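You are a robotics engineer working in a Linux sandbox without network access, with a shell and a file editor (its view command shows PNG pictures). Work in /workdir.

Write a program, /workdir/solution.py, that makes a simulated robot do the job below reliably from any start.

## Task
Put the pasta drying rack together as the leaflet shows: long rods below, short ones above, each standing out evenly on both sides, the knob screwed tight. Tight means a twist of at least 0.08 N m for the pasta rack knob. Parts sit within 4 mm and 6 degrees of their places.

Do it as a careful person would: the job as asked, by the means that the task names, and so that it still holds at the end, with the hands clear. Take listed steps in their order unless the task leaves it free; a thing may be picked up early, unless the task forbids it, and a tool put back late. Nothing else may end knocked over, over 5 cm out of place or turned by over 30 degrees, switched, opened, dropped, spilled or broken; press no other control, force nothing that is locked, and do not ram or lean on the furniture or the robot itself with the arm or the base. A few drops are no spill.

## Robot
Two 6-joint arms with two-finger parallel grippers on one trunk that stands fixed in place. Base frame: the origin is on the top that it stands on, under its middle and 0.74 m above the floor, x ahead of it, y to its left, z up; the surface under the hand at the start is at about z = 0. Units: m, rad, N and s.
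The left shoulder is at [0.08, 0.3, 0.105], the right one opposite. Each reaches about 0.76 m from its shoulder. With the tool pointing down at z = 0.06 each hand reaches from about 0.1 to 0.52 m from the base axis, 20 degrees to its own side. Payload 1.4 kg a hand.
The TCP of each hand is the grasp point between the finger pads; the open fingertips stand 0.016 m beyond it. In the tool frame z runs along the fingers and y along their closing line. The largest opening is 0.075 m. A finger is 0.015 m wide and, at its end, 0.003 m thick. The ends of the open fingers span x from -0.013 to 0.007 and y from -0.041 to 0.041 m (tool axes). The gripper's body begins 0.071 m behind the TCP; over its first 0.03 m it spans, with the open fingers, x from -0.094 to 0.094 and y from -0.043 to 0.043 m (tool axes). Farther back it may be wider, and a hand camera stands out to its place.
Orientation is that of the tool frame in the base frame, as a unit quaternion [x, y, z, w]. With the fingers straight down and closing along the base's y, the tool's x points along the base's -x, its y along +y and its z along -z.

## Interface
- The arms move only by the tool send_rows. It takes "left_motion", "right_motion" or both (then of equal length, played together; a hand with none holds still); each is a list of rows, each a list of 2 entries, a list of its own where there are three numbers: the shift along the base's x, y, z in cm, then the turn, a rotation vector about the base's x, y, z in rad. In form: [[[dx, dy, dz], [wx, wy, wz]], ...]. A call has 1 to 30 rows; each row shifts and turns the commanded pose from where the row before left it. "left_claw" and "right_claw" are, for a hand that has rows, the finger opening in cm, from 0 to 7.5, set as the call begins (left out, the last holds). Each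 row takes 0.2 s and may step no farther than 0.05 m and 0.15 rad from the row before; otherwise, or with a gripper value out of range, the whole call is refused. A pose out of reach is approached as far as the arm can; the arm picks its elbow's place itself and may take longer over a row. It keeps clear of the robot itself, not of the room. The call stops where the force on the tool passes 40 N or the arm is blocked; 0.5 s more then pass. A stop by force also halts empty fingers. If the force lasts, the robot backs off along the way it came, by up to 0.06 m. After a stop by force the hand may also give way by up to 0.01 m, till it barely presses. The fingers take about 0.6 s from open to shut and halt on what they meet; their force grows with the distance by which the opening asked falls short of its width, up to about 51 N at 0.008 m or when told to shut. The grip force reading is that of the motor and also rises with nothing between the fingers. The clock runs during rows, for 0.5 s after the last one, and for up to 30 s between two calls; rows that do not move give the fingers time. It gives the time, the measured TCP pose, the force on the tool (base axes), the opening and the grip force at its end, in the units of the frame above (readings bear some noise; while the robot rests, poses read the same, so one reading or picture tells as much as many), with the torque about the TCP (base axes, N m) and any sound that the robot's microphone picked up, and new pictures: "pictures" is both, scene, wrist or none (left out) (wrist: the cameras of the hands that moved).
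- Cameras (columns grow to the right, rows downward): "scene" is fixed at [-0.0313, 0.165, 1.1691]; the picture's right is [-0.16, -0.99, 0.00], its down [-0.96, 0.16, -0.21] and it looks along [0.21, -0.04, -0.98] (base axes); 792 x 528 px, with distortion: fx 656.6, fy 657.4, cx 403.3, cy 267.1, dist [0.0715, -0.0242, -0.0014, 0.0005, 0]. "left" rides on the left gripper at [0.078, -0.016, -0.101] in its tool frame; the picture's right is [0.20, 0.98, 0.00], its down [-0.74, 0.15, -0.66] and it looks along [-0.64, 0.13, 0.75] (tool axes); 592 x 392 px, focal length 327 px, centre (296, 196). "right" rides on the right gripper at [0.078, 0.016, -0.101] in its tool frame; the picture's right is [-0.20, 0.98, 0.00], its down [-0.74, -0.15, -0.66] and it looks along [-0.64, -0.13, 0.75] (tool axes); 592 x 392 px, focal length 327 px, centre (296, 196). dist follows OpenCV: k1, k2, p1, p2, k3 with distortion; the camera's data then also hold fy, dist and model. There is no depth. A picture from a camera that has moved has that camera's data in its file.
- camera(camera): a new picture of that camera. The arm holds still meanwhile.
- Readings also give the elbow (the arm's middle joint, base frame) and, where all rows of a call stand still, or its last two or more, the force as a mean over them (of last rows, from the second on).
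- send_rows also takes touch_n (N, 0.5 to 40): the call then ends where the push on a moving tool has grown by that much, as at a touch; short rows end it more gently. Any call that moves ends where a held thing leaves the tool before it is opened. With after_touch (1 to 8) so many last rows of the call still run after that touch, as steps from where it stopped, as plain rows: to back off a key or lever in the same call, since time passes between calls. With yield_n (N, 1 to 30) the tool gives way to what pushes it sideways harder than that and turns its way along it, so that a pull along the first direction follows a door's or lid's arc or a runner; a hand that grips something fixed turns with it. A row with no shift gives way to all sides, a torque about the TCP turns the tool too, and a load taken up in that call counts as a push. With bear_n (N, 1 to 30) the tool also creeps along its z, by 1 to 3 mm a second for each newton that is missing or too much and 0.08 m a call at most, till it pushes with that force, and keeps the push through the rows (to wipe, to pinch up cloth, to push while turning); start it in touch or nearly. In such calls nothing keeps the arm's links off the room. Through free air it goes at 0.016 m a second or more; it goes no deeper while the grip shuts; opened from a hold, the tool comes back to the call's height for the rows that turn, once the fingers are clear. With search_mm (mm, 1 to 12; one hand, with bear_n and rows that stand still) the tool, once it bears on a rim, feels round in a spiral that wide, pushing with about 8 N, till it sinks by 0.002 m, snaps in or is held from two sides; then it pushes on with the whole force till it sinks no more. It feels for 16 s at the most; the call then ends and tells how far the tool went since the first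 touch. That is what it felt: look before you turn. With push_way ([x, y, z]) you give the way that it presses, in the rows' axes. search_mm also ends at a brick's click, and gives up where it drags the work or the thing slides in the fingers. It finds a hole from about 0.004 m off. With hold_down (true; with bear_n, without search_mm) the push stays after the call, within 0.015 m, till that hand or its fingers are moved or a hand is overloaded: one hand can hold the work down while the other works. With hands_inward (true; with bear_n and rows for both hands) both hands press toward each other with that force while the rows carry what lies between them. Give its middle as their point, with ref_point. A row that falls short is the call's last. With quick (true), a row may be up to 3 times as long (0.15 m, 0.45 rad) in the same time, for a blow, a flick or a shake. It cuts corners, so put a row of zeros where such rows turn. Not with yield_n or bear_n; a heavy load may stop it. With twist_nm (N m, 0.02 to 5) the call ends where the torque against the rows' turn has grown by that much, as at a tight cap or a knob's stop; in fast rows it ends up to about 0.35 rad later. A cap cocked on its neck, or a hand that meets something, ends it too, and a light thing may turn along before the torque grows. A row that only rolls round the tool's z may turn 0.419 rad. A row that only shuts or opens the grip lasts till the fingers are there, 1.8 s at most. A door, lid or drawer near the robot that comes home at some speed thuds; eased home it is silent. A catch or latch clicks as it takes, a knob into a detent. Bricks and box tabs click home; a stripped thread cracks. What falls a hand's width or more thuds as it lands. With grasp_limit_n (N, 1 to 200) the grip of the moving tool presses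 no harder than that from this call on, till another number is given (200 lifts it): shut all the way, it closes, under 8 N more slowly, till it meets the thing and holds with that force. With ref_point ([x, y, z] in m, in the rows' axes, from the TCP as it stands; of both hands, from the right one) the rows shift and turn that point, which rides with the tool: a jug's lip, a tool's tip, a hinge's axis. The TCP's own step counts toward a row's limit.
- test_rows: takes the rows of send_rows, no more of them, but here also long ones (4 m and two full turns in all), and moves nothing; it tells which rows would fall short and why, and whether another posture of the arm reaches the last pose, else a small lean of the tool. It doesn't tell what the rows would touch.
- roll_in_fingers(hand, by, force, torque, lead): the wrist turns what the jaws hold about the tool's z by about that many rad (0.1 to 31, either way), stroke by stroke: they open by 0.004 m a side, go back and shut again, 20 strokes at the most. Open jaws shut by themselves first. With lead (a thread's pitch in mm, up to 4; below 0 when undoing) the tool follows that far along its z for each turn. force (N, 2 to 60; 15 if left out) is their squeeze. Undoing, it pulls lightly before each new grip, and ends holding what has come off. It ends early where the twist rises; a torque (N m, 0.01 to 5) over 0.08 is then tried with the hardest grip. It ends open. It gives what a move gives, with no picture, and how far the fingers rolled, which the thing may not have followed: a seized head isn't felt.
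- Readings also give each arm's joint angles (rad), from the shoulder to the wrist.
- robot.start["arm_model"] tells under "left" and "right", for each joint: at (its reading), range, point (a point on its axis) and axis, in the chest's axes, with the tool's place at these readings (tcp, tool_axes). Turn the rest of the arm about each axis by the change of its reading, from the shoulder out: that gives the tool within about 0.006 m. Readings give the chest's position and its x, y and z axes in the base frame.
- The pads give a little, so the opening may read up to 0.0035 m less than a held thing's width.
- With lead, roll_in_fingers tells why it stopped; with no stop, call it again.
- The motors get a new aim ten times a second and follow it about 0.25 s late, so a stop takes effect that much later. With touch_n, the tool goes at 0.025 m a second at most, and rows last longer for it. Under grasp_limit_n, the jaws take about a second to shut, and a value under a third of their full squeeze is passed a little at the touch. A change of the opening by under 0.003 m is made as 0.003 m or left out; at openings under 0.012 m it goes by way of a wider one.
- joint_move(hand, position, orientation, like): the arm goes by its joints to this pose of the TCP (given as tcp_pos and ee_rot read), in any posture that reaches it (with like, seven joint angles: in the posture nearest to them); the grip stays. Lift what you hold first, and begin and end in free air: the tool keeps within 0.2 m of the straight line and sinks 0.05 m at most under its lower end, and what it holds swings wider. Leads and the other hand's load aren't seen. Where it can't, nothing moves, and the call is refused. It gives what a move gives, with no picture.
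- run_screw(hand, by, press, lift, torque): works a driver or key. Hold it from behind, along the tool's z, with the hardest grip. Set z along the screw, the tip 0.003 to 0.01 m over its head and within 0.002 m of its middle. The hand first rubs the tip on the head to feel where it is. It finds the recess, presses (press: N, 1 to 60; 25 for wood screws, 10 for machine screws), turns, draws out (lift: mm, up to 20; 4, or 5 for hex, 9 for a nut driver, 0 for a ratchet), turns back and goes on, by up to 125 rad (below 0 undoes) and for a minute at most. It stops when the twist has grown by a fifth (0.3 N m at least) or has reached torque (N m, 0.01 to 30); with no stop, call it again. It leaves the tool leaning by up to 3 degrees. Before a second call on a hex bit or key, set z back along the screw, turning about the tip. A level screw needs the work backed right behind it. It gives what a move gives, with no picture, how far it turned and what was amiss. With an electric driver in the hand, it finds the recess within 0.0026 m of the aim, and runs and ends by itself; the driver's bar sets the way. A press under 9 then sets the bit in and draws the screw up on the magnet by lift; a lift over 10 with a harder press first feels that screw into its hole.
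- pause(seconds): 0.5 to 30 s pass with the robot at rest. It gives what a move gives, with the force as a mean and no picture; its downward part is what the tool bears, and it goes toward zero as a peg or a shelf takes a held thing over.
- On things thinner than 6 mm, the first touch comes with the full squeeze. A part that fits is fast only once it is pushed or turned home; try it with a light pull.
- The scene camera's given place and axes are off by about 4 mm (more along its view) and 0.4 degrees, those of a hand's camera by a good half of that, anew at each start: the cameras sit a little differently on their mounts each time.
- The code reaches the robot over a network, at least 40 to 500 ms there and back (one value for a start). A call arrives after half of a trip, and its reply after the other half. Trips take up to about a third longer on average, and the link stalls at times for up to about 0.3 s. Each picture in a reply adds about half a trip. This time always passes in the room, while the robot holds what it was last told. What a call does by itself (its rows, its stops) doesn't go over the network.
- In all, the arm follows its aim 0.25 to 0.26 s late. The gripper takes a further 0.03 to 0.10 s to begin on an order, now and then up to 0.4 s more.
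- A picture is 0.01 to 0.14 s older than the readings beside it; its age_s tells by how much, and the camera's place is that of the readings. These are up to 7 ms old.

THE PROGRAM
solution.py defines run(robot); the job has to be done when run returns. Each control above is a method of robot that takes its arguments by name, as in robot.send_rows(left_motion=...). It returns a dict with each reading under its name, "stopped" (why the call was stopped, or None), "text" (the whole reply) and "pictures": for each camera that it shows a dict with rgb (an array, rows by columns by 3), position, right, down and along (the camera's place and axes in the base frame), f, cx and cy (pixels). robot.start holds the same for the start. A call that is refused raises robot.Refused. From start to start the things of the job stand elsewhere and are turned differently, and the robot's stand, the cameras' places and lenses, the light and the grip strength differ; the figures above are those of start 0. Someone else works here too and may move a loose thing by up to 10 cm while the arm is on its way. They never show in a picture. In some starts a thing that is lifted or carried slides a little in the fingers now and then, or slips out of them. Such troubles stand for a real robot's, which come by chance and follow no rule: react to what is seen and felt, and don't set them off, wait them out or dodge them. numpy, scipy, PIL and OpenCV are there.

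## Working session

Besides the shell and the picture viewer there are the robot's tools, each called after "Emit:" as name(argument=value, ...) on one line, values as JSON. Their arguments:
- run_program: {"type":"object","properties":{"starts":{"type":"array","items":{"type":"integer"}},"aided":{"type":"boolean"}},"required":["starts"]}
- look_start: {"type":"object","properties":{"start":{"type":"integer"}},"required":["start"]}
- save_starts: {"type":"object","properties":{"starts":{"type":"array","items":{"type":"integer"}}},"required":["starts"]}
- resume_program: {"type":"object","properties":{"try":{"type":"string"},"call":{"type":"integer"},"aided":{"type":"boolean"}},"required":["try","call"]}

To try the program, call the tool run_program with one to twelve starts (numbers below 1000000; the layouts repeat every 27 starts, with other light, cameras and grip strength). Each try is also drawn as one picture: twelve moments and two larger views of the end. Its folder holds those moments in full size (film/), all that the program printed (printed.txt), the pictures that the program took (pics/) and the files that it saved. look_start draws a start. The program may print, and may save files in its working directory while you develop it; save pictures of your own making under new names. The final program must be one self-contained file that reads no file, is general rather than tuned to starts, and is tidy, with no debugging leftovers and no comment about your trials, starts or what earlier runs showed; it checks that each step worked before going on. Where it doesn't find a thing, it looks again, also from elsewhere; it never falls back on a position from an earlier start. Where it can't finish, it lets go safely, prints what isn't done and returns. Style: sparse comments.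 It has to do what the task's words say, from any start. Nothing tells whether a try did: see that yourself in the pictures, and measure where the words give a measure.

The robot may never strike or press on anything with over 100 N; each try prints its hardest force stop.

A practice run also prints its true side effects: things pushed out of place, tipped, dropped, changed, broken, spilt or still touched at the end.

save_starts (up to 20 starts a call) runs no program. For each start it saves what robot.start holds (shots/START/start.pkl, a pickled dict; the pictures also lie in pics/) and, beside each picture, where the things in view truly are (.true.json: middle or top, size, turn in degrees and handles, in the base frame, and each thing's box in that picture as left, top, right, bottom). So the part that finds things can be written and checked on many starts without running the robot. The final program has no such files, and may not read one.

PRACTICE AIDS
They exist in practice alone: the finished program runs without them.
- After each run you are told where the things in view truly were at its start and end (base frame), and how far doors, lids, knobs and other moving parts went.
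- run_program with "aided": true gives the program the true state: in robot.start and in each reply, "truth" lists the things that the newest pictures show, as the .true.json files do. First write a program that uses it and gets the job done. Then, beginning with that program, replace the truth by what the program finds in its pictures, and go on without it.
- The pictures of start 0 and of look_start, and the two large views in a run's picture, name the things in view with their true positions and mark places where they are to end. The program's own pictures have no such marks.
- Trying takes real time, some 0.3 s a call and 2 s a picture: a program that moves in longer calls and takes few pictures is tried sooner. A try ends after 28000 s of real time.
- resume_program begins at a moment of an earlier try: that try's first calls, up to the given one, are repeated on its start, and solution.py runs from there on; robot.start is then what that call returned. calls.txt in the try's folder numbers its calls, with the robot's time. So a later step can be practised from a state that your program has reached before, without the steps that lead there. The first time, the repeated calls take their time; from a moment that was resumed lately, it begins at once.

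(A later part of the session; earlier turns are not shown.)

Emit:
run_program(starts=[124,125,126,127,128,129,130,131,132,133,134,135])

```text
start 124: the program ran to its end; ended at 2214 s after 817 calls; force stops 0; side effects: none; picture: runs/036_start124/film.png
truly, at the start (base frame, m): pasta rack foot middle [0.275, 0.041, 0.015], turned 4.0 degrees; pasta rack post middle [0.49, -0.118, 0.017], turned -157.0 degrees; long drying rod middle [0.209, 0.357, 0.018], turned -81.0 degrees; long drying rod middle [0.255, 0.364, 0.018], turned -81.0 degrees; long drying rod middle [0.3, 0.371, 0.018], turned -81.0 degrees; long drying rod middle [0.346, 0.378, 0.018], turned -81.0 degrees; short drying rod middle [0.248, -0.256, 0.018], turned -64.0 degrees; short drying rod middle [0.29, -0.236, 0.018], turned -64.0 degrees; short drying rod middle [0.331, -0.216, 0.018], turned -64.0 degrees; pasta rack knob middle [0.516, -0.314, 0.016], turned 148.0 degrees; short rod rest middle [0.29, -0.236, 0.009], turned -64.0 degrees; long rod rest middle [0.278, 0.368, 0.009], turned -81.0 degrees; pasta rack leaflet middle [0.617, 0.322, 0.133], turned -107.0 degrees
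truly, at the end (base frame, m): pasta rack foot middle [0.28, 0.039, 0.015], turned 83.0 degrees; pasta rack post middle [0.28, 0.039, 0.144], turned 83.0 degrees; long drying rod middle [0.281, 0.039, 0.139], turned 173.0 degrees; long drying rod middle [0.28, 0.039, 0.166], turned -143.0 degrees; long drying rod middle [0.28, 0.038, 0.112], turned 129.0 degrees; long drying rod middle [0.279, 0.039, 0.085], turned 82.0 degrees; short drying rod middle [0.279, 0.039, 0.22], turned 127.0 degrees; short drying rod middle [0.278, 0.039, 0.247], turned -7.0 degrees; short drying rod middle [0.279, 0.037, 0.193], turned 83.0 degrees; pasta rack knob middle [0.28, 0.039, 0.281], turned -77.0 degrees; short rod rest middle [0.289, -0.237, 0.009], turned -65.0 degrees; long rod rest middle [0.277, 0.367, 0.009], turned -81.0 degrees; pasta rack leaflet middle [0.617, 0.322, 0.133], turned -107.0 degrees

start 125: the program ran to its end; ended at 1716 s after 596 calls; force stops 0; side effects: rack rod on the floor; picture: runs/036_start125/film.png
truly, at the start (base frame, m): pasta rack foot middle [0.288, -0.056, 0.015], turned -45.0 degrees; pasta rack post middle [0.447, -0.357, 0.017], turned -130.0 degrees; long drying rod middle [0.224, 0.299, 0.018], turned -104.0 degrees; long drying rod middle [0.269, 0.287, 0.018], turned -104.0 degrees; long drying rod middle [0.313, 0.276, 0.018], turned -104.0 degrees; long drying rod middle [0.358, 0.264, 0.018], turned -104.0 degrees; short drying rod middle [0.207, -0.395, 0.018], turned -66.0 degrees; short drying rod middle [0.249, -0.376, 0.018], turned -66.0 degrees; short drying rod middle [0.291, -0.357, 0.018], turned -66.0 degrees; pasta rack knob middle [0.572, -0.392, 0.016], turned 141.0 degrees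; long rod rest middle [0.291, 0.281, 0.009], turned -104.0 degrees; pasta rack leaflet middle [0.55, 0.186, 0.133], turned -95.0 degrees; short rod rest middle [0.249, -0.376, 0.009], turned -66.0 degrees
truly, at the end (base frame, m): pasta rack foot middle [0.316, -0.064, 0.015], turned -33.0 degrees; pasta rack post middle [0.316, -0.064, 0.144], turned -33.0 degrees; long drying rod middle [0.317, -0.063, 0.139], turned 56.0 degrees; long drying rod middle [-0.417, -0.109, -0.734], turned -12.0 degrees; long drying rod middle [0.315, -0.064, 0.112], turned 11.0 degrees; long drying rod middle [0.316, -0.064, 0.085], turned -34.0 degrees; short drying rod middle [0.207, -0.395, 0.018], turned -66.0 degrees; short drying rod middle [0.249, -0.376, 0.018], turned -66.0 degrees; short drying rod middle [0.291, -0.357, 0.018], turned -66.0 degrees; pasta rack knob middle [0.572, -0.392, 0.016], turned 141.0 degrees; short rod rest middle [0.249, -0.376, 0.009], turned -66.0 degrees
the left arm stopped: stopped in row 6 (left hand): the held thing left the tool; the commanded pose is now the measured one; trying again
the long rod is not where it was seen; trying again
the long rod cannot be found; trying again
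the long rod cannot be found; trying again
the long rod cannot be found; trying again
the long rod cannot be found; trying again
the long rod cannot be found; trying again
the long rod cannot be found; trying again
Not done (the long rod cannot be found): rod 4, rod 5, rod 6, rod 7, the knob, the last check of the rods.

start 126: the program ran to its end; ended at 2117 s after 712 calls; force stops 0; side effects: none; picture: runs/036_start126/film.png
truly, at the start (base frame, m): pasta rack foot middle [0.331, 0.035, 0.015], turned 97.0 degrees; pasta rack post middle [0.459, -0.254, 0.017], turned -122.0 degrees; long drying rod middle [0.224, 0.35, 0.018], turned -77.0 degrees; long drying rod middle [0.269, 0.36, 0.018], turned -77.0 degrees; long drying rod middle [0.314, 0.37, 0.018], turned -77.0 degrees; long drying rod middle [0.359, 0.38, 0.018], turned -77.0 degrees; short drying rod middle [0.17, -0.214, 0.018], turned -82.0 degrees; short drying rod middle [0.216, -0.208, 0.018], turned -82.0 degrees; short drying rod middle [0.261, -0.201, 0.018], turned -82.0 degrees; pasta rack knob middle [0.367, -0.374, 0.016], turned 88.0 degrees; long rod rest middle [0.291, 0.365, 0.009], turned -77.0 degrees; pasta rack leaflet middle [0.626, 0.293, 0.133], turned -74.0 degrees; short rod rest middle [0.216, -0.208, 0.009], turned -82.0 degrees
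truly, at the end (base frame, m): pasta rack foot middle [0.346, 0.036, 0.015], turned -174.0 degrees; pasta rack post middle [0.346, 0.036, 0.144], turned -175.0 degrees; long drying rod middle [0.347, 0.036, 0.112], turned -130.0 degrees; long drying rod middle [0.346, 0.036, 0.166], turned -41.0 degrees; long drying rod middle [0.346, 0.037, 0.139], turned -86.0 degrees; long drying rod middle [0.344, 0.035, 0.085], turned -175.0 degrees; short drying rod middle [0.346, 0.035, 0.22], turned -130.0 degrees; short drying rod middle [0.346, 0.037, 0.247], turned 95.0 degrees; short drying rod middle [0.347, 0.035, 0.193], turned -175.0 degrees; pasta rack knob middle [0.346, 0.036, 0.281], turned 47.0 degrees; long rod rest middle [0.292, 0.365, 0.009], turned -78.0 degrees; short rod rest middle [0.217, -0.208, 0.009], turned -82.0 degrees

start 127: the program ran to its end; ended at 1865 s after 644 calls; force stops 0; side effects: none; picture: runs/036_start127/film.png
truly, at the start (base frame, m): pasta rack foot middle [0.377, 0.041, 0.015], turned 31.0 degrees; pasta rack post middle [0.54, -0.226, 0.017], turned -114.0 degrees; long drying rod middle [0.19, 0.378, 0.018], turned -104.0 degrees; long drying rod middle [0.235, 0.367, 0.018], turned -104.0 degrees; long drying rod middle [0.279, 0.356, 0.018], turned -104.0 degrees; long drying rod middle [0.324, 0.345, 0.018], turned -104.0 degrees; short drying rod middle [0.341, -0.267, 0.018], turned -109.0 degrees; short drying rod middle [0.385, -0.282, 0.018], turned -109.0 degrees; short drying rod middle [0.428, -0.297, 0.018], turned -109.0 degrees; pasta rack knob middle [0.305, -0.406, 0.016], turned -7.0 degrees; short rod rest middle [0.385, -0.282, 0.009], turned -109.0 degrees; long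 rod rest middle [0.257, 0.361, 0.009], turned -104.0 degrees; pasta rack leaflet middle [0.645, 0.184, 0.133], turned -100.0 degrees
truly, at the end (base frame, m): pasta rack foot middle [0.385, 0.037, 0.015], turned 51.0 degrees; pasta rack post middle [0.385, 0.037, 0.144], turned 50.0 degrees; long drying rod middle [0.385, 0.037, 0.166], turned -175.0 degrees; long drying rod middle [0.386, 0.036, 0.139], turned 140.0 degrees; long drying rod middle [0.385, 0.038, 0.112], turned 96.0 degrees; long drying rod middle [0.385, 0.037, 0.085], turned -130.0 degrees; short drying rod middle [0.385, 0.037, 0.247], turned 140.0 degrees; short drying rod middle [0.385, 0.037, 0.22], turned 95.0 degrees; short drying rod middle [0.386, 0.038, 0.193], turned -129.0 degrees; pasta rack knob middle [0.385, 0.037, 0.281], turned -65.0 degrees; long rod rest middle [0.255, 0.362, 0.009], turned -104.0 degrees; short rod rest middle [0.383, -0.281, 0.009], turned -109.0 degrees

start 128: the program ran to its end; ended at 2096 s after 764 calls; force stops 0; side effects: none; picture: runs/036_start128/film.png
truly, at the start (base frame, m): pasta rack foot middle [0.321, 0.056, 0.015], turned 172.0 degrees; pasta rack post middle [0.547, -0.185, 0.017], turned -136.0 degrees; long drying rod middle [0.218, 0.358, 0.018], turned -69.0 degrees; long drying rod middle [0.261, 0.374, 0.018], turned -69.0 degrees; long drying rod middle [0.304, 0.391, 0.018], turned -69.0 degrees; long drying rod middle [0.347, 0.407, 0.018], turned -69.0 degrees; short drying rod middle [0.32, -0.253, 0.018], turned -71.0 degrees; short drying rod middle [0.364, -0.238, 0.018], turned -71.0 degrees; short drying rod middle [0.408, -0.223, 0.018], turned -71.0 degrees; pasta rack knob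 middle [0.334, -0.403, 0.016], turned -128.0 degrees; short rod rest middle [0.364, -0.238, 0.009], turned -71.0 degrees; long rod rest middle [0.282, 0.382, 0.009], turned -69.0 degrees; pasta rack leaflet middle [0.644, 0.35, 0.133], turned -97.0 degrees
truly, at the end (base frame, m): pasta rack foot middle [0.321, 0.066, 0.015], turned 5.0 degrees; pasta rack post middle [0.321, 0.066, 0.144], turned -176.0 degrees; long drying rod middle [0.323, 0.067, 0.112], turned -132.0 degrees; long drying rod middle [0.321, 0.066, 0.139], turned -85.0 degrees; long drying rod middle [0.322, 0.065, 0.166], turned -42.0 degrees; long drying rod middle [0.322, 0.066, 0.085], turned -177.0 degrees; short drying rod middle [0.322, 0.066, 0.22], turned -131.0 degrees; short drying rod middle [0.322, 0.065, 0.247], turned 94.0 degrees; short drying rod middle [0.322, 0.066, 0.193], turned -176.0 degrees; pasta rack knob middle [0.321, 0.066, 0.281], turned -5.0 degrees; short rod rest middle [0.363, -0.238, 0.009], turned -72.0 degrees; long rod rest middle [0.282, 0.382, 0.009], turned -69.0 degrees
the right arm stopped: stopped in row 10 (right hand): the held thing left the tool; the commanded pose is now the measured one; trying again
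the right arm stopped: stopped in row 6 (right hand): the held thing left the tool; the commanded pose is now the measured one; trying again

start 129: the program ran to its end; ended at 2004 s after 675 calls; force stops 0; side effects: none; picture: runs/036_start129/film.png
truly, at the start (base frame, m): pasta rack foot middle [0.299, 0.037, 0.015], turned 127.0 degrees; pasta rack post middle [0.516, -0.254, 0.017], turned -129.0 degrees; long drying rod middle [0.312, 0.36, 0.018], turned -84.0 degrees; long drying rod middle [0.358, 0.365, 0.018], turned -84.0 degrees; long drying rod middle [0.404, 0.37, 0.018], turned -84.0 degrees; long drying rod middle [0.45, 0.375, 0.018], turned -84.0 degrees; short drying rod middle [0.199, -0.221, 0.018], turned -120.0 degrees; short drying rod middle [0.239, -0.244, 0.018], turned -120.0 degrees; short drying rod middle [0.279, -0.267, 0.018], turned -120.0 degrees; pasta rack knob middle [0.377, -0.464, 0.016], turned 132.0 degrees; long rod rest middle [0.381, 0.368, 0.009], turned -84.0 degrees; short rod rest middle [0.239, -0.244, 0.009], turned -120.0 degrees; pasta rack leaflet middle [0.632, 0.355, 0.133], turned -90.0 degrees
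truly, at the end (base frame, m): pasta rack foot middle [0.291, 0.085, 0.015], turned 4.0 degrees; pasta rack post middle [0.291, 0.085, 0.144], turned 3.0 degrees; long drying rod middle [0.292, 0.086, 0.139], turned 92.0 degrees; long drying rod middle [0.291, 0.086, 0.166], turned 136.0 degrees; long drying rod middle [0.291, 0.085, 0.112], turned 47.0 degrees; long drying rod middle [0.29, 0.085, 0.085], turned 2.0 degrees; short drying rod middle [0.291, 0.085, 0.247], turned 93.0 degrees; short drying rod middle [0.291, 0.086, 0.22], turned -132.0 degrees; short drying rod middle [0.291, 0.085, 0.193], turned -179.0 degrees; pasta rack knob middle [0.291, 0.085, 0.281], turned -3.0 degrees; short rod rest middle [0.239, -0.244, 0.009], turned -120.0 degrees; long rod rest middle [0.382, 0.368, 0.009], turned -84.0 degrees

start 130: the program ran to its end; ended at 2027 s after 736 calls; force stops 0; side effects: none; picture: runs/036_start130/film.png
truly, at the start (base frame, m): pasta rack foot middle [0.39, -0.264, 0.015], turned -66.0 degrees; pasta rack post middle [0.431, -0.558, 0.017], turned -115.0 degrees; long drying rod middle [0.186, 0.068, 0.018], turned -87.0 degrees; long drying rod middle [0.232, 0.071, 0.018], turned -87.0 degrees; long drying rod middle [0.278, 0.074, 0.018], turned -87.0 degrees; long drying rod middle [0.324, 0.076, 0.018], turned -87.0 degrees; short drying rod middle [0.207, -0.551, 0.018], turned -92.0 degrees; short drying rod middle [0.253, -0.553, 0.018], turned -92.0 degrees; short drying rod middle [0.299, -0.554, 0.018], turned -92.0 degrees; pasta rack knob middle [0.645, -0.463, 0.016], turned -92.0 degrees; long rod rest middle [0.255, 0.072, 0.009], turned -87.0 degrees; short rod rest middle [0.253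, -0.553, 0.009], turned -92.0 degrees; pasta rack leaflet middle [0.645, -0.001, 0.133], turned -98.0 degrees
truly, at the end (base frame, m): pasta rack foot middle [0.403, -0.263, 0.015], turned -126.0 degrees; pasta rack post middle [0.403, -0.263, 0.144], turned -127.0 degrees; long drying rod middle [0.403, -0.263, 0.085], turned 53.0 degrees; long drying rod middle [0.402, -0.263, 0.166], turned -172.0 degrees; long drying rod middle [0.403, -0.264, 0.139], turned 143.0 degrees; long drying rod middle [0.403, -0.262, 0.112], turned -83.0 degrees; short drying rod middle [0.403, -0.263, 0.193], turned 52.0 degrees; short drying rod middle [0.403, -0.263, 0.247], turned -37.0 degrees; short drying rod middle [0.403, -0.263, 0.22], turned -82.0 degrees; pasta rack knob middle [0.403, -0.263, 0.281], turned -178.0 degrees; long rod rest middle [0.255, 0.072, 0.009], turned -87.0 degrees; short rod rest middle [0.254, -0.553, 0.009], turned -93.0 degrees

start 131: the program ran to its end; ended at 2004 s after 716 calls; force stops 0; side effects: none; picture: runs/036_start131/film.png
truly, at the start (base frame, m): pasta rack foot middle [0.262, -0.274, 0.015], turned -78.0 degrees; pasta rack post middle [0.486, -0.571, 0.017], turned -101.0 degrees; long drying rod middle [0.157, 0.045, 0.018], turned -112.0 degrees; long drying rod middle [0.199, 0.028, 0.018], turned -112.0 degrees; long drying rod middle [0.242, 0.011, 0.018], turned -112.0 degrees; long drying rod middle [0.285, -0.006, 0.018], turned -112.0 degrees; short drying rod middle [0.272, -0.572, 0.018], turned -89.0 degrees; short drying rod middle [0.318, -0.571, 0.018], turned -89.0 degrees; short drying rod middle [0.364, -0.57, 0.018], turned -89.0 degrees; pasta rack knob middle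 [0.205, -0.565, 0.016], turned 41.0 degrees; short rod rest middle [0.318, -0.571, 0.009], turned -89.0 degrees; long rod rest middle [0.221, 0.019, 0.009], turned -112.0 degrees; pasta rack leaflet middle [0.599, -0.031, 0.133], turned -70.0 degrees
truly, at the end (base frame, m): pasta rack foot middle [0.352, -0.299, 0.015], turned -82.0 degrees; pasta rack post middle [0.352, -0.299, 0.144], turned -83.0 degrees; long drying rod middle [0.351, -0.299, 0.166], turned -128.0 degrees; long drying rod middle [0.352, -0.299, 0.139], turned 6.0 degrees; long drying rod middle [0.352, -0.3, 0.112], turned 141.0 degrees; long drying rod middle [0.352, -0.302, 0.085], turned -85.0 degrees; short drying rod middle [0.351, -0.3, 0.193], turned -84.0 degrees; short drying rod middle [0.352, -0.3, 0.22], turned -39.0 degrees; short drying rod middle [0.352, -0.3, 0.247], turned 6.0 degrees; pasta rack knob middle [0.352, -0.299, 0.281], turned 104.0 degrees; short rod rest middle [0.317, -0.571, 0.009], turned -88.0 degrees; long rod rest middle [0.222, 0.019, 0.009], turned -112.0 degrees

start 132: the program ran to its end; ended at 2478 s after 849 calls; force stops 0; side effects: none; picture: runs/036_start132/film.png
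truly, at the start (base frame, m): pasta rack foot middle [0.315, 0.23, 0.015], turned 115.0 degrees; pasta rack post middle [0.41, -0.097, 0.017], turned -128.0 degrees; long drying rod middle [0.139, 0.531, 0.018], turned -73.0 degrees; long drying rod middle [0.183, 0.545, 0.018], turned -73.0 degrees; long drying rod middle [0.227, 0.559, 0.018], turned -73.0 degrees; long drying rod middle [0.271, 0.573, 0.018], turned -73.0 degrees; short drying rod middle [0.21, -0.017, 0.018], turned -120.0 degrees; short drying rod middle [0.25, -0.04, 0.018], turned -120.0 degrees; short drying rod middle [0.29, -0.063, 0.018], turned -120.0 degrees; pasta rack knob middle [0.485, 0.049, 0.016], turned -71.0 degrees; short rod rest middle [0.25, -0.04, 0.009], turned -120.0 degrees; pasta rack leaflet middle [0.582, 0.566, 0.133], turned -82.0 degrees; long rod rest middle [0.205, 0.552, 0.009], turned -73.0 degrees
truly, at the end (base frame, m): pasta rack foot middle [0.326, 0.239, 0.015], turned -76.0 degrees; pasta rack post middle [0.326, 0.239, 0.144], turned -77.0 degrees; long drying rod middle [0.326, 0.239, 0.166], turned 58.0 degrees; long drying rod middle [0.325, 0.238, 0.139], turned 13.0 degrees; long drying rod middle [0.326, 0.239, 0.112], turned -31.0 degrees; long drying rod middle [0.326, 0.238, 0.085], turned -76.0 degrees; short drying rod middle [0.326, 0.239, 0.193], turned -76.0 degrees; short drying rod middle [0.327, 0.238, 0.22], turned -32.0 degrees; short drying rod middle [0.325, 0.238, 0.247], turned -167.0 degrees; pasta rack knob middle [0.326, 0.239, 0.281], turned -104.0 degrees
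the right arm stopped: stopped in row 10 (right hand): the held thing left the tool; the commanded pose is now the measured one; trying again
the left arm stopped: stopped in row 8 (left hand): the held thing left the tool; the commanded pose is now the measured one; trying again
the short rod does not go in; trying again
the left arm stopped: stopped in row 6 (left hand): the held thing left the tool; the commanded pose is now the measured one; trying again

start 133: the program ran to its end; ended at 1874 s after 668 calls; force stops 0; side effects: none; picture: runs/036_start133/film.png
truly, at the start (base frame, m): pasta rack foot middle [0.227, 0.061, 0.015], turned 33.0 degrees; pasta rack post middle [0.404, -0.209, 0.017], turned -121.0 degrees; long drying rod middle [0.276, 0.361, 0.018], turned -95.0 degrees; long drying rod middle [0.321, 0.357, 0.018], turned -95.0 degrees; long drying rod middle [0.367, 0.353, 0.018], turned -95.0 degrees; long drying rod middle [0.413, 0.349, 0.018], turned -95.0 degrees; short drying rod middle [0.209, -0.183, 0.018], turned -89.0 degrees; short drying rod middle [0.255, -0.183, 0.018], turned -89.0 degrees; short drying rod middle [0.301, -0.183, 0.018], turned -89.0 degrees; pasta rack knob middle [0.297, -0.39, 0.016], turned 82.0 degrees; long rod rest middle [0.344, 0.355, 0.009], turned -95.0 degrees; pasta rack leaflet middle [0.577, 0.238, 0.133], turned -93.0 degrees; short rod rest middle [0.255, -0.183, 0.009], turned -89.0 degrees
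truly, at the end (base frame, m): pasta rack foot middle [0.235, 0.064, 0.015], turned -8.0 degrees; pasta rack post middle [0.235, 0.064, 0.144], turned -9.0 degrees; long drying rod middle [0.235, 0.063, 0.112], turned 36.0 degrees; long drying rod middle [0.235, 0.063, 0.166], turned -54.0 degrees; long drying rod middle [0.235, 0.062, 0.139], turned -99.0 degrees; long drying rod middle [0.235, 0.064, 0.085], turned -9.0 degrees; short drying rod middle [0.235, 0.064, 0.247], turned -100.0 degrees; short drying rod middle [0.235, 0.064, 0.193], turned 170.0 degrees; short drying rod middle [0.235, 0.063, 0.22], turned -145.0 degrees; pasta rack knob middle [0.235, 0.064, 0.281], turned 89.0 degrees; short rod rest middle [0.253, -0.183, 0.009], turned -89.0 degrees; long rod rest middle [0.341, 0.355, 0.009], turned -95.0 degrees; pasta rack leaflet middle [0.577, 0.238, 0.133], turned -93.0 degrees

start 134: the program ran to its end; ended at 1600 s after 480 calls; force stops 0; side effects: none; picture: runs/036_start134/film.png
truly, at the start (base frame, m): pasta rack foot middle [0.375, 0.159, 0.015], turned -101.0 degrees; pasta rack post middle [0.437, -0.094, 0.017], turned -122.0 degrees; long drying rod middle [0.176, 0.491, 0.018], turned -113.0 degrees; long drying rod middle [0.219, 0.473, 0.018], turned -113.0 degrees; long drying rod middle [0.261, 0.455, 0.018], turned -113.0 degrees; long drying rod middle [0.303, 0.436, 0.018], turned -113.0 degrees; short drying rod middle [0.243, -0.092, 0.018], turned -84.0 degrees; short drying rod middle [0.289, -0.087, 0.018], turned -84.0 degrees; short drying rod middle [0.335, -0.083, 0.018], turned -84.0 degrees; pasta rack knob middle [0.081, -0.114, 0.016], turned 64.0 degrees; long rod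 rest middle [0.24, 0.464, 0.009], turned -113.0 degrees; short rod rest middle [0.289, -0.087, 0.009], turned -84.0 degrees
truly, at the end (base frame, m): pasta rack foot middle [0.377, 0.153, 0.015], turned -53.0 degrees; pasta rack post middle [0.377, 0.153, 0.144], turned 128.0 degrees; long drying rod middle [0.378, 0.152, 0.139], turned 38.0 degrees; long drying rod middle [0.378, 0.153, 0.166], turned -97.0 degrees; long drying rod middle [0.376, 0.153, 0.112], turned 173.0 degrees; long drying rod middle [0.379, 0.151, 0.085], turned 128.0 degrees; short drying rod middle [0.377, 0.152, 0.193], turned -52.0 degrees; short drying rod middle [0.378, 0.152, 0.22], turned 171.0 degrees; short drying rod middle [0.597, -0.034, 0.006], turned -77.0 degrees; pasta rack knob middle [0.081, -0.114, 0.016], turned 64.0 degrees; long rod rest middle [0.239, 0.464, 0.009], turned -113.0 degrees; pasta rack leaflet middle [0.63, 0.347, 0.133], turned -83.0 degrees; short rod rest middle [0.288, -0.088, 0.009], turned -84.0 degrees
the right arm stopped: stopped in row 7 (right hand): the held thing left the tool; the commanded pose is now the measured one; trying again
no hand can bring the short rod to its place; trying again
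no hand can bring the short rod to its place; trying again
no hand can bring the short rod to its place; trying again
no hand can bring the short rod to its place; trying again
no hand can bring the short rod to its place; trying again
no hand can bring the short rod to its place; trying again
no hand can bring the short rod to its place; trying again
Not done (no hand can bring the short rod to its place): rod 7, the knob, the last check of the rods.

start 135: the program ran to its end; ended at 2024 s after 638 calls; force stops 0; side effects: none; picture: runs/036_start135/film.png
truly, at the start (base frame, m): pasta rack foot middle [0.266, -0.081, 0.015], turned 178.0 degrees; pasta rack post middle [0.439, -0.238, 0.017], turned -136.0 degrees; long drying rod middle [0.166, 0.211, 0.018], turned -97.0 degrees; long drying rod middle [0.211, 0.205, 0.018], turned -97.0 degrees; long drying rod middle [0.257, 0.199, 0.018], turned -97.0 degrees; long drying rod middle [0.302, 0.193, 0.018], turned -97.0 degrees; short drying rod middle [0.24, -0.297, 0.018], turned -112.0 degrees; short drying rod middle [0.283, -0.314, 0.018], turned -112.0 degrees; short drying rod middle [0.326, -0.332, 0.018], turned -112.0 degrees; pasta rack knob middle [0.439, -0.463, 0.016], turned 177.0 degrees; short rod rest middle [0.283, -0.314, 0.009], turned -112.0 degrees; pasta rack leaflet middle [0.62, 0.282, 0.133], turned -105.0 degrees; long rod rest middle [0.234, 0.202, 0.009], turned -97.0 degrees
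truly, at the end (base frame, m): pasta rack foot middle [0.263, -0.083, 0.015], turned 155.0 degrees; pasta rack post middle [0.263, -0.082, 0.144], turned -26.0 degrees; long drying rod middle [0.262, -0.083, 0.112], turned 20.0 degrees; long drying rod middle [0.263, -0.083, 0.166], turned -71.0 degrees; long drying rod middle [0.263, -0.083, 0.139], turned -115.0 degrees; long drying rod middle [0.263, -0.082, 0.085], turned 154.0 degrees; short drying rod middle [0.263, -0.082, 0.247], turned -116.0 degrees; short drying rod middle [0.264, -0.083, 0.22], turned -160.0 degrees; short drying rod middle [0.264, -0.083, 0.193], turned -25.0 degrees; pasta rack knob middle [0.263, -0.082, 0.281], turned -115.0 degrees; short rod rest middle [0.285, -0.316, 0.009], turned -112.0 degrees; long rod rest middle [0.233, 0.202, 0.009], turned -97.0 degrees
```

View /workdir/runs/036_start125/film.png

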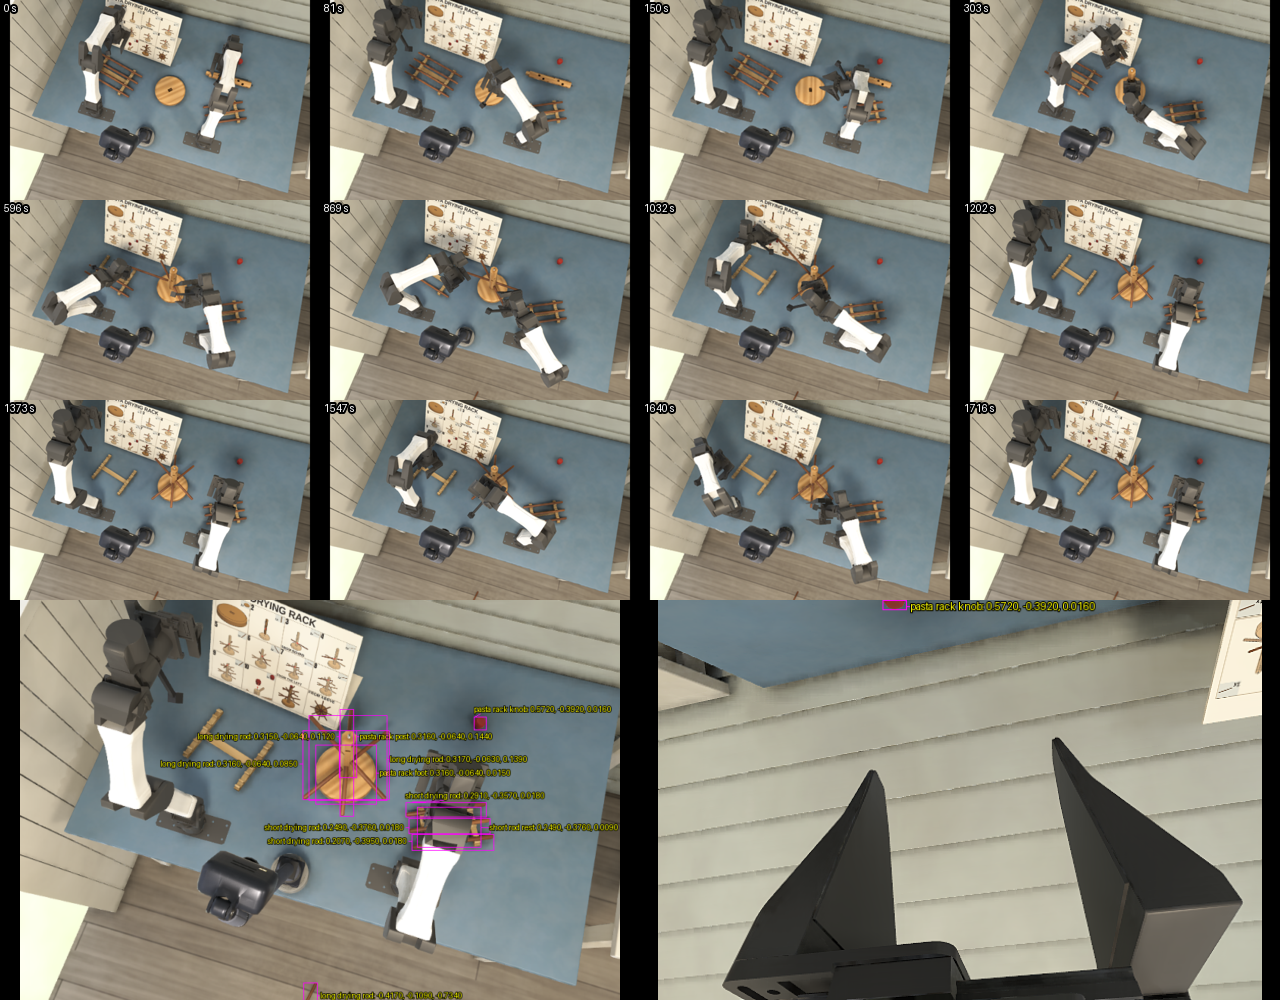

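```bash
cd /workdir; cp solution.py dev/solution_036.py; ls runs/036_start125; grep -n "left the tool" runs/036_start1{25,34}/calls.txt | cut -c1-250; sed -n 1,3p runs/036_start125/calls.txt | cut -c1-250; ls runs/036_start125/pics | head -5; cat dev/harness.py | cut -c1-220; sed -n 1,200p dev/dry.py | cut -c1-240
```

```text
calls.txt
film
film.png
pics
printed.txt
solution.py
1 0.2 s camera
2 2.9 s send_rows
3 6.3 s send_rows
000_left.json
000_left.png
000_right.json
000_right.png
000_scene.json


# ================================================================ DEV HARNESS
import pickle as _pk, time as _time, os as _os, traceback as _tb
np.set_printoptions(precision=4, suppress=True, linewidth=200)
class _Pick(_pk.Pickler):
    def persistent_id(s, o):
        if isinstance(o, _Rec): return 'ROBOT'
        if isinstance(o, type) and globals().get(o.__name__) is o and o.__module__ == Thing.__module__: return o.__name__
class _Unpick(_pk.Unpickler):
    def persistent_load(s, n): return _G.get('robot') if n == 'ROBOT' else globals()[n]
def _save(name, o):
    with open(name, 'wb') as f: _Pick(f, 2).dump(o)
def _load(name): return _Unpick(open(name, 'rb')).load()
_G = dict(n=0, pic=0, t=0, truth=None)
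class _Rec:
    def __init__(s, r): s.r = r; s.start = r.start; s.Refused = r.Refused; _G['robot'] = s; _G['truth'] = r.start.get('truth')
    def __getattr__(s, name):
        def f(**k):
            o = getattr(s.r, name)(**k); _G['n'] += 1; _G['t'] = o.get('time_s', _G['t']); _G['last'] = o
            if o.get('truth'): _G['truth'] = o['truth']
            odd = {a: b for a, b in o.items() if b is not None and a not in ('text', 'truth', 'pictures', 'time_s') and not a.startswith(('left_', 'right_', 'chest')) and 'joints allow' not in a}
            if odd and name != 'camera': log('  !!', odd)
            return o
        return f
def log(*a):
    with open('log.txt', 'a') as f: print(f"[{_G['n']} {_G['t']:.0f}s]", *a, file=f)
def overlay(view, matches, sc=2):
    im = cv2.resize(np.clip(view.rgb, 0, 255).astype(np.uint8)[:, :, ::-1], None, fx=sc, fy=sc, interpolation=cv2.INTER_CUBIC)
    for m in matches:
        uv = view.project(carry(m.thing.pose, m.points))[0]; r = m.misfit()[0]
        for u, ok in zip(uv, m.found & (abs(r) < 1.2)):
            cv2.circle(im, tuple(int(c) for c in np.round(((u.clip(-999, 9999) + 0.5) * sc - 0.5) * 8)), 8 if sc > 1 else 4, (0, 255, 0) if ok else (255, 0, 255), -1, cv2.LINE_AA, 3)
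    return im
def _instrument():
    global fit
    _fit, _picture = fit, Cell.picture
    def picture(self, arm=None):
        v = _picture(self, arm); _G['pic'] += 1; v.id = _G['pic']; v.fits = 0
        _os.makedirs('dbg', exist_ok=True); _save(f'dbg/{v.id:03d}.pkl', (self, v.camera, _G['last']))
        cv2.imwrite(f'dbg/{v.id:03d}.jpg', overlay(v, [], 1)); return v
    def fit2(view, things, others, *a, **k):
        before = [inverse(view.camera.pose) @ t.pose for t in things]
        ms, s = _fit(view, things, others, *a, **k); view.fits += 1
        log(f'   fit {view.id}.{view.fits} {view.camera.name} surprise {s:.0f}', ' | '.join(f"{m.thing.name} n{len(m.kind)} {m.share(OUTLINE):.2f}/{m.ends() if isinstance(m.thing.shape, Rod) else m.share(HOLE_RIM):.2f} d
        cv2.imwrite(f'dbg/{view.id:03d}.jpg' if view.fits == 1 else f'dbg/{view.id:03d}_{view.fits}.jpg', overlay(view, ms)); return ms, s
    fit, Cell.picture = fit2, picture
def checkpoint(job, name):
    _save(f"ck_{name}.pkl", job); log('CHECKPOINT', name)
def truth(name):
    return [(t['centre'], t['yaw'], t['tilt']) for t in _G['truth'] or [] if t['name'].endswith(name)]
def restore(robot, path):
    _instrument(); _Rec(robot); b = _load('/workdir/runs/' + path + '.pkl'); b = b[0] if isinstance(b, tuple) else b; b.__class__ = Job
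    for a in b.arms: a.note(robot.start)
    return b
def pp(T): return np.round(np.r_[T[:3, 3] * 1e3, spin_of(T) / DEG], 1)
def trace_settle():
    _send = Arm.send
    def send(s, aims, *a, **k):
        before = s.read.copy(); r = _send(s, aims, *a, **k)
        log('      send', s.name[0], len(aims), 'lead', np.round((joints_for(s.side, aims[-2]) - before) * 1e3, 1), 'rest', np.round((joints_for(s.side, aims[-1]) - before) * 1e3, 1), 'went', np.round((s.read - before) *
    Arm.send = send
exec(open('/workdir/dev/lib.py').read())
Arm.FRICTION=Arm.LOAD_FRICTION=Arm.DROOP=np.zeros(6); Arm.STIFFNESS=np.ones(6)*1e9
EV=[]
def send(s,aims,opening=None):
    s.take_reading(joints_for(s.side,aims[-1])); s.aim=aims[-1]; _G['t']+=0.2*len(aims)+0.8
    if opening is not None:
        s.opening=opening
        if opening==0:
            t=min([t for t in s.cell.things if isinstance(t.shape,Shape)],key=lambda t:t.shape.distance(carry(inverse(t.pose)@s.pose,0.006*EZ))); s.opening=t.shape.width
Arm.send=send; Arm.learn=lambda *a:None
class V:
    def __init__(s,c): s.camera=c; s.pose=c.pose
def picture(s,arm=None): _G['pic']+=1; return V(arm.camera if arm else s.scene_camera)
Cell.picture=picture
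Cell.track=lambda s,v,*t,**k:{x:1 for x in t}
class M: ends=lambda s:1
_leave=Job.leave
def leave(s,j,p,d): _leave(s,j,p@slide(Z,0.005*(isinstance(j.thing.shape,Rod) and s.dice.random()<0.3)),d)
Job.leave=leave
Bench.track_rack=lambda s,v:{x:M() for x in s.rack}
def study(s,t): t.loosen(spread(5,3)); t.ground(); return True
Bench.study=study
Thing.doubt_from=lambda *a:np.zeros(3)
def tighten(s,plan):
    EV.append(f'orbit{gap(plan.way[0],plan.way[-1])[1]/DEG:.0f}{plan.arm.name[0]}'); s.park(s.other(plan.arm)); s.take(s.knob,plan); s.release(plan.arm)
Job.tighten=tighten
_lift,_guide,_lay=Hands.lift,Hands.guide,Hands.lay_down
def lift(s,t,p): EV.append(f'{t.name[0]}{p.arm.name[0].upper()}{p.score*100:.0f}'); _lift(s,t,p)
def guide(s,t,p,press=0): g=gap(p.way[0],p.way[-1]); EV.append(f'<{t.name[0]} {g[0]*100:.0f}cm {g[1]/DEG:.0f}>'); _guide(s,t,p,press); short(s,t,p)
def short(s,t,p):
    if t is s.foot:
        w=(p.way[-1]-p.way[0])[:3,3]; t.put(shift(-w*0.012/max(norm(w),0.03))@t.pose@turn(Z,-spin_of(inverse(p.way[0])@p.way[-1])[2].clip(-15*DEG,15*DEG)),spread(1,0.3))
def lay(s,a,T): EV.append('LAY'); _lay(s,a,T)
Hands.lift,Hands.guide,Hands.lay_down=lift,guide,lay
if os.environ.get('TRACE'):
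    exec(open('/workdir/dev/x10.py').read()); LOG=[]; log=lambda *a:LOG.append(a); _trace()
for n in map(int,sys.argv[1:]):
    b=layout(n); EV.clear(); t0=time.time(); _G['t']=_G['pic']=0
    b.post.displace(turn(Z,int(os.environ.get('ROLL',0))*np.pi/4))
    def att(f,*a):
        for k in range(int(os.environ.get("TRIES",1))):
            try:
                if k: b.recover()
                return f(*a)
            except Setback as e:
                if not k: _save(f'/tmp/fail{n}.pkl',b)
                EV.append(f'!!{e} @{[f.name for f in _tb.extract_tb(e.__traceback__)[-3:]]}!!')
        raise Setback
    try:
        att(b.fit_post)
        for i in range(7): att(b.fit_rod,i)
        att(b.fit_knob); att(b.even_rods); b.stand_clear()
    except Setback: EV.append('FAILED')
    print(n,' '.join(EV),f"| sim {_G['t']:.0f} pics {_G['pic']} cpu {time.time()-t0:.0f}",flush=True)
```

```bash
cd /workdir; cat > dev/span.py <<'E'
import sys,glob,cv2,numpy as np,re
d,a,b=sys.argv[1],float(sys.argv[2]),float(sys.argv[3]); cols=int(sys.argv[4]) if len(sys.argv)>4 else 4
C=[l.split() for l in open(f'runs/{d}/calls.txt')]; cams=[c for c in C if c[3]=='camera']
P=[p for p in sorted(glob.glob(f'runs/{d}/pics/*.png')) if '/000_' not in p]
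print(len(cams),len(P),P[-1])
ims=[]; w=1400//cols
for c,p in zip(cams,P):
    if a<=float(c[1])<=b:
        im=cv2.resize(cv2.imread(p),(w,w*2//3),interpolation=cv2.INTER_AREA); cv2.putText(im,f'{c[0]} {c[1]} {p.split("/")[-1][:-4]}',(3,14),0,0.5,(0,255,0),2); ims.append(im)
while len(ims)%cols: ims.append(np.zeros_like(ims[0]))
cv2.imwrite('dev/v.png',np.vstack([np.hstack(ims[i:i+cols]) for i in range(0,len(ims),cols)]))
E
python dev/span.py 036_start125 1000 1210; awk '$2>1000 && $2<1210' runs/036_start125/calls.txt | tr '\n' ';' | sed 's/ s send_rows//g; s/ s camera/C/g'
```

```text
227 227 runs/036_start125/pics/652_right.png
346 1000.1;347 1002.3;348 1002.6C;349 1011.2;350 1015.4;351 1015.7C;352 1018.6;353 1021.0;354 1028.8;355 1031.8;356 1032.1C;357 1035.3;358 1035.5C;359 1036.5C;360 1039.2;361 1041.5;362 1044.7;363 1045.0C;364 1049.4;365 1054.6;366 1054.8C;367 1057.1;368 1059.9;369 1065.6;370 1065.8C;371 1071.8;372 1072.0C;373 1080.1;374 1080.4C;375 1086.8;376 1087.0C;377 1091.8;378 1092.0C;379 1099.1;380 1099.3C;381 1100.4C;382 1105.7;383 1109.9;384 1110.2C;385 1115.7;386 1116.0C;387 1120.8;388 1121.1C;389 1126.7;390 1127.0C;391 1134.8;392 1137.4;393 1137.6C;394 1142.0;395 1142.3C;396 1145.8;397 1146.0C;398 1150.0;399 1150.2C;400 1156.2;401 1156.5C;402 1162.4;403 1162.7C;404 1166.8;405 1167.1C;406 1174.5;407 1176.7;408 1176.9C;409 1182.4;410 1182.7C;411 1190.4;412 1190.7C;413 1191.6C;414 1196.2;415 1201.4;416 1201.6C;417 1207.7;418 1208.0C;
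```

View /workdir/dev/v.png

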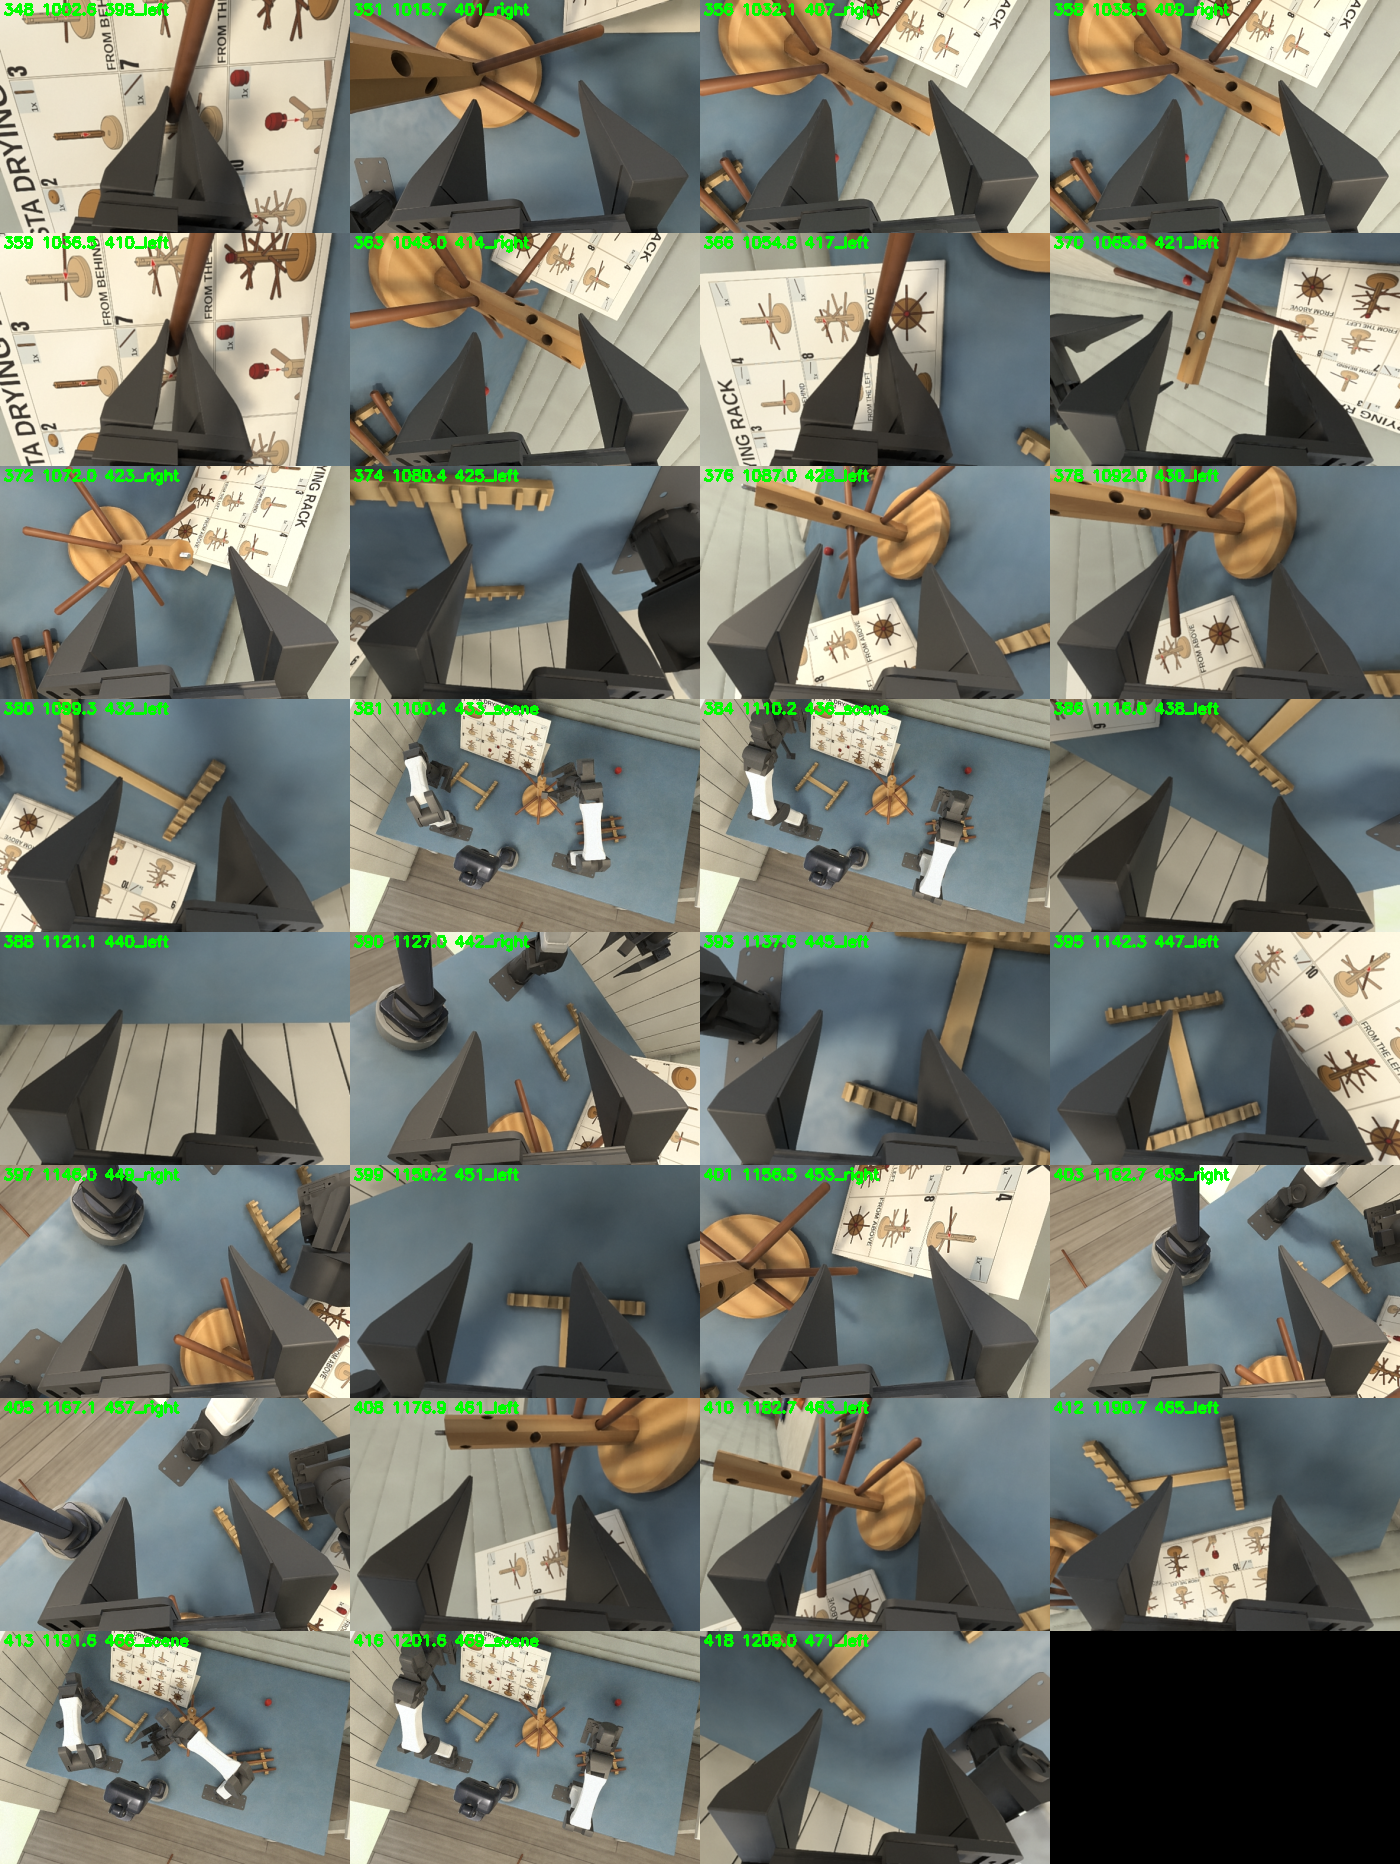

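```bash
cd /workdir; ls runs/036_start125/pics | grep scene.png | tr '\n' ' '; cat runs/036_start125/pics/398_left.json | head -c 600; python dev/span.py 036_start125 400 720 7
```

```text
000_scene.png 001_scene.png 008_scene.png 042_scene.png 353_scene.png 356_scene.png 433_scene.png 436_scene.png 466_scene.png 469_scene.png 498_scene.png 501_scene.png 530_scene.png 533_scene.png 561_scene.png 564_scene.png 595_scene.png 598_scene.png 628_scene.png 631_scene.png {"position": [0.3723, 0.199, 0.2243], "right": [-0.4563, 0.069, -0.8872], "down": [-0.1442, 0.9781, 0.1502], "along": [0.878, 0.1965, -0.4364], "f": 327.0, "cx": 296.0, "cy": 196.0, "age_s": 0.046}227 227 runs/036_start125/pics/652_right.png
```

View /workdir/dev/v.png

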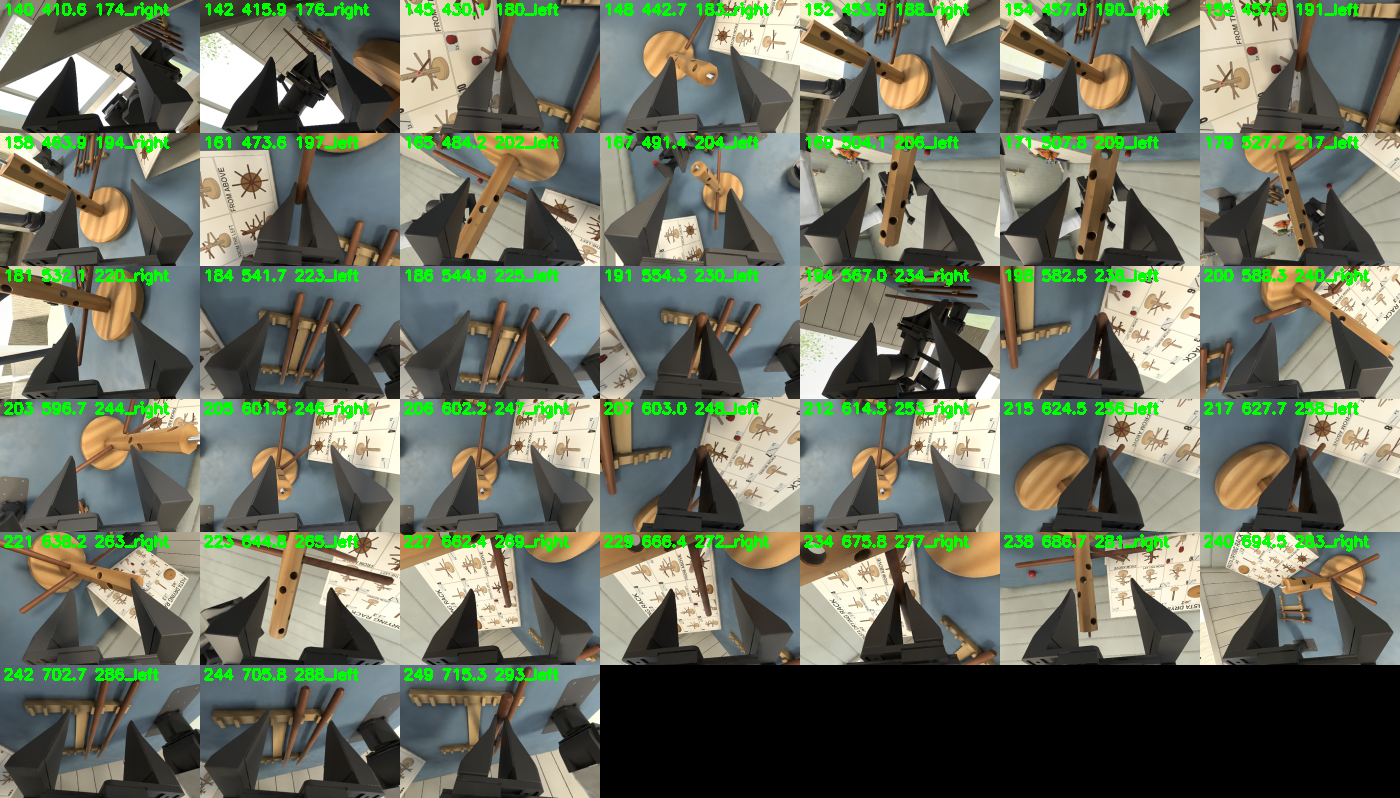

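```bash
cd /workdir; python dev/span.py 036_start125 712 1000 5; awk '$2>700 && $2<1000' runs/036_start125/calls.txt | tr '\n' ';' | sed 's/ s send_rows//g; s/ s camera/C/g'
```

```text
227 227 runs/036_start125/pics/652_right.png
241 702.4;242 702.7C;243 705.5;244 705.8C;245 707.7;246 710.2;247 712.0;248 715.0;249 715.3C;250 724.3;251 728.9;252 729.2C;253 739.6;254 742.2;255 742.4C;256 749.0;257 756.1;258 758.9;259 759.1C;260 763.7;261 763.9C;262 767.1;263 770.4;264 770.6C;265 773.7;266 776.1;267 776.4C;268 777.3C;269 780.3;270 782.6;271 785.1;272 787.5;273 791.2;274 791.5C;275 795.9;276 799.8;277 802.0;278 802.2C;279 807.2;280 807.4C;281 810.9;282 815.4;283 815.6C;284 818.8;285 821.2;286 823.6;287 829.3;288 829.6C;289 832.5;290 832.7C;291 833.5C;292 837.1;293 839.5;294 843.3;295 843.5C;296 846.0;297 847.3;298 852.3;299 855.5;300 855.8C;301 862.1;302 862.4C;303 868.1;304 868.3C;305 869.3C;306 875.3;307 880.8;308 881.0C;309 887.2;310 887.5C;311 892.3;312 892.6C;313 897.8;314 898.0C;315 904.5;316 904.8C;317 916.9;318 924.1;319 926.3;320 926.6C;321 930.2;322 932.6;323 932.9C;324 935.3;325 937.9;326 939.5;327 946.3;328 950.7;329 952.2;330 955.4;331 960.5;332 960.8C;333 965.7;334 966.0C;335 971.7;336 971.9C;337 974.9;338 975.1C;339 977.0;340 979.6;341 981.1;342 984.1;343 984.4C;344 990.5;345 990.8C;
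```

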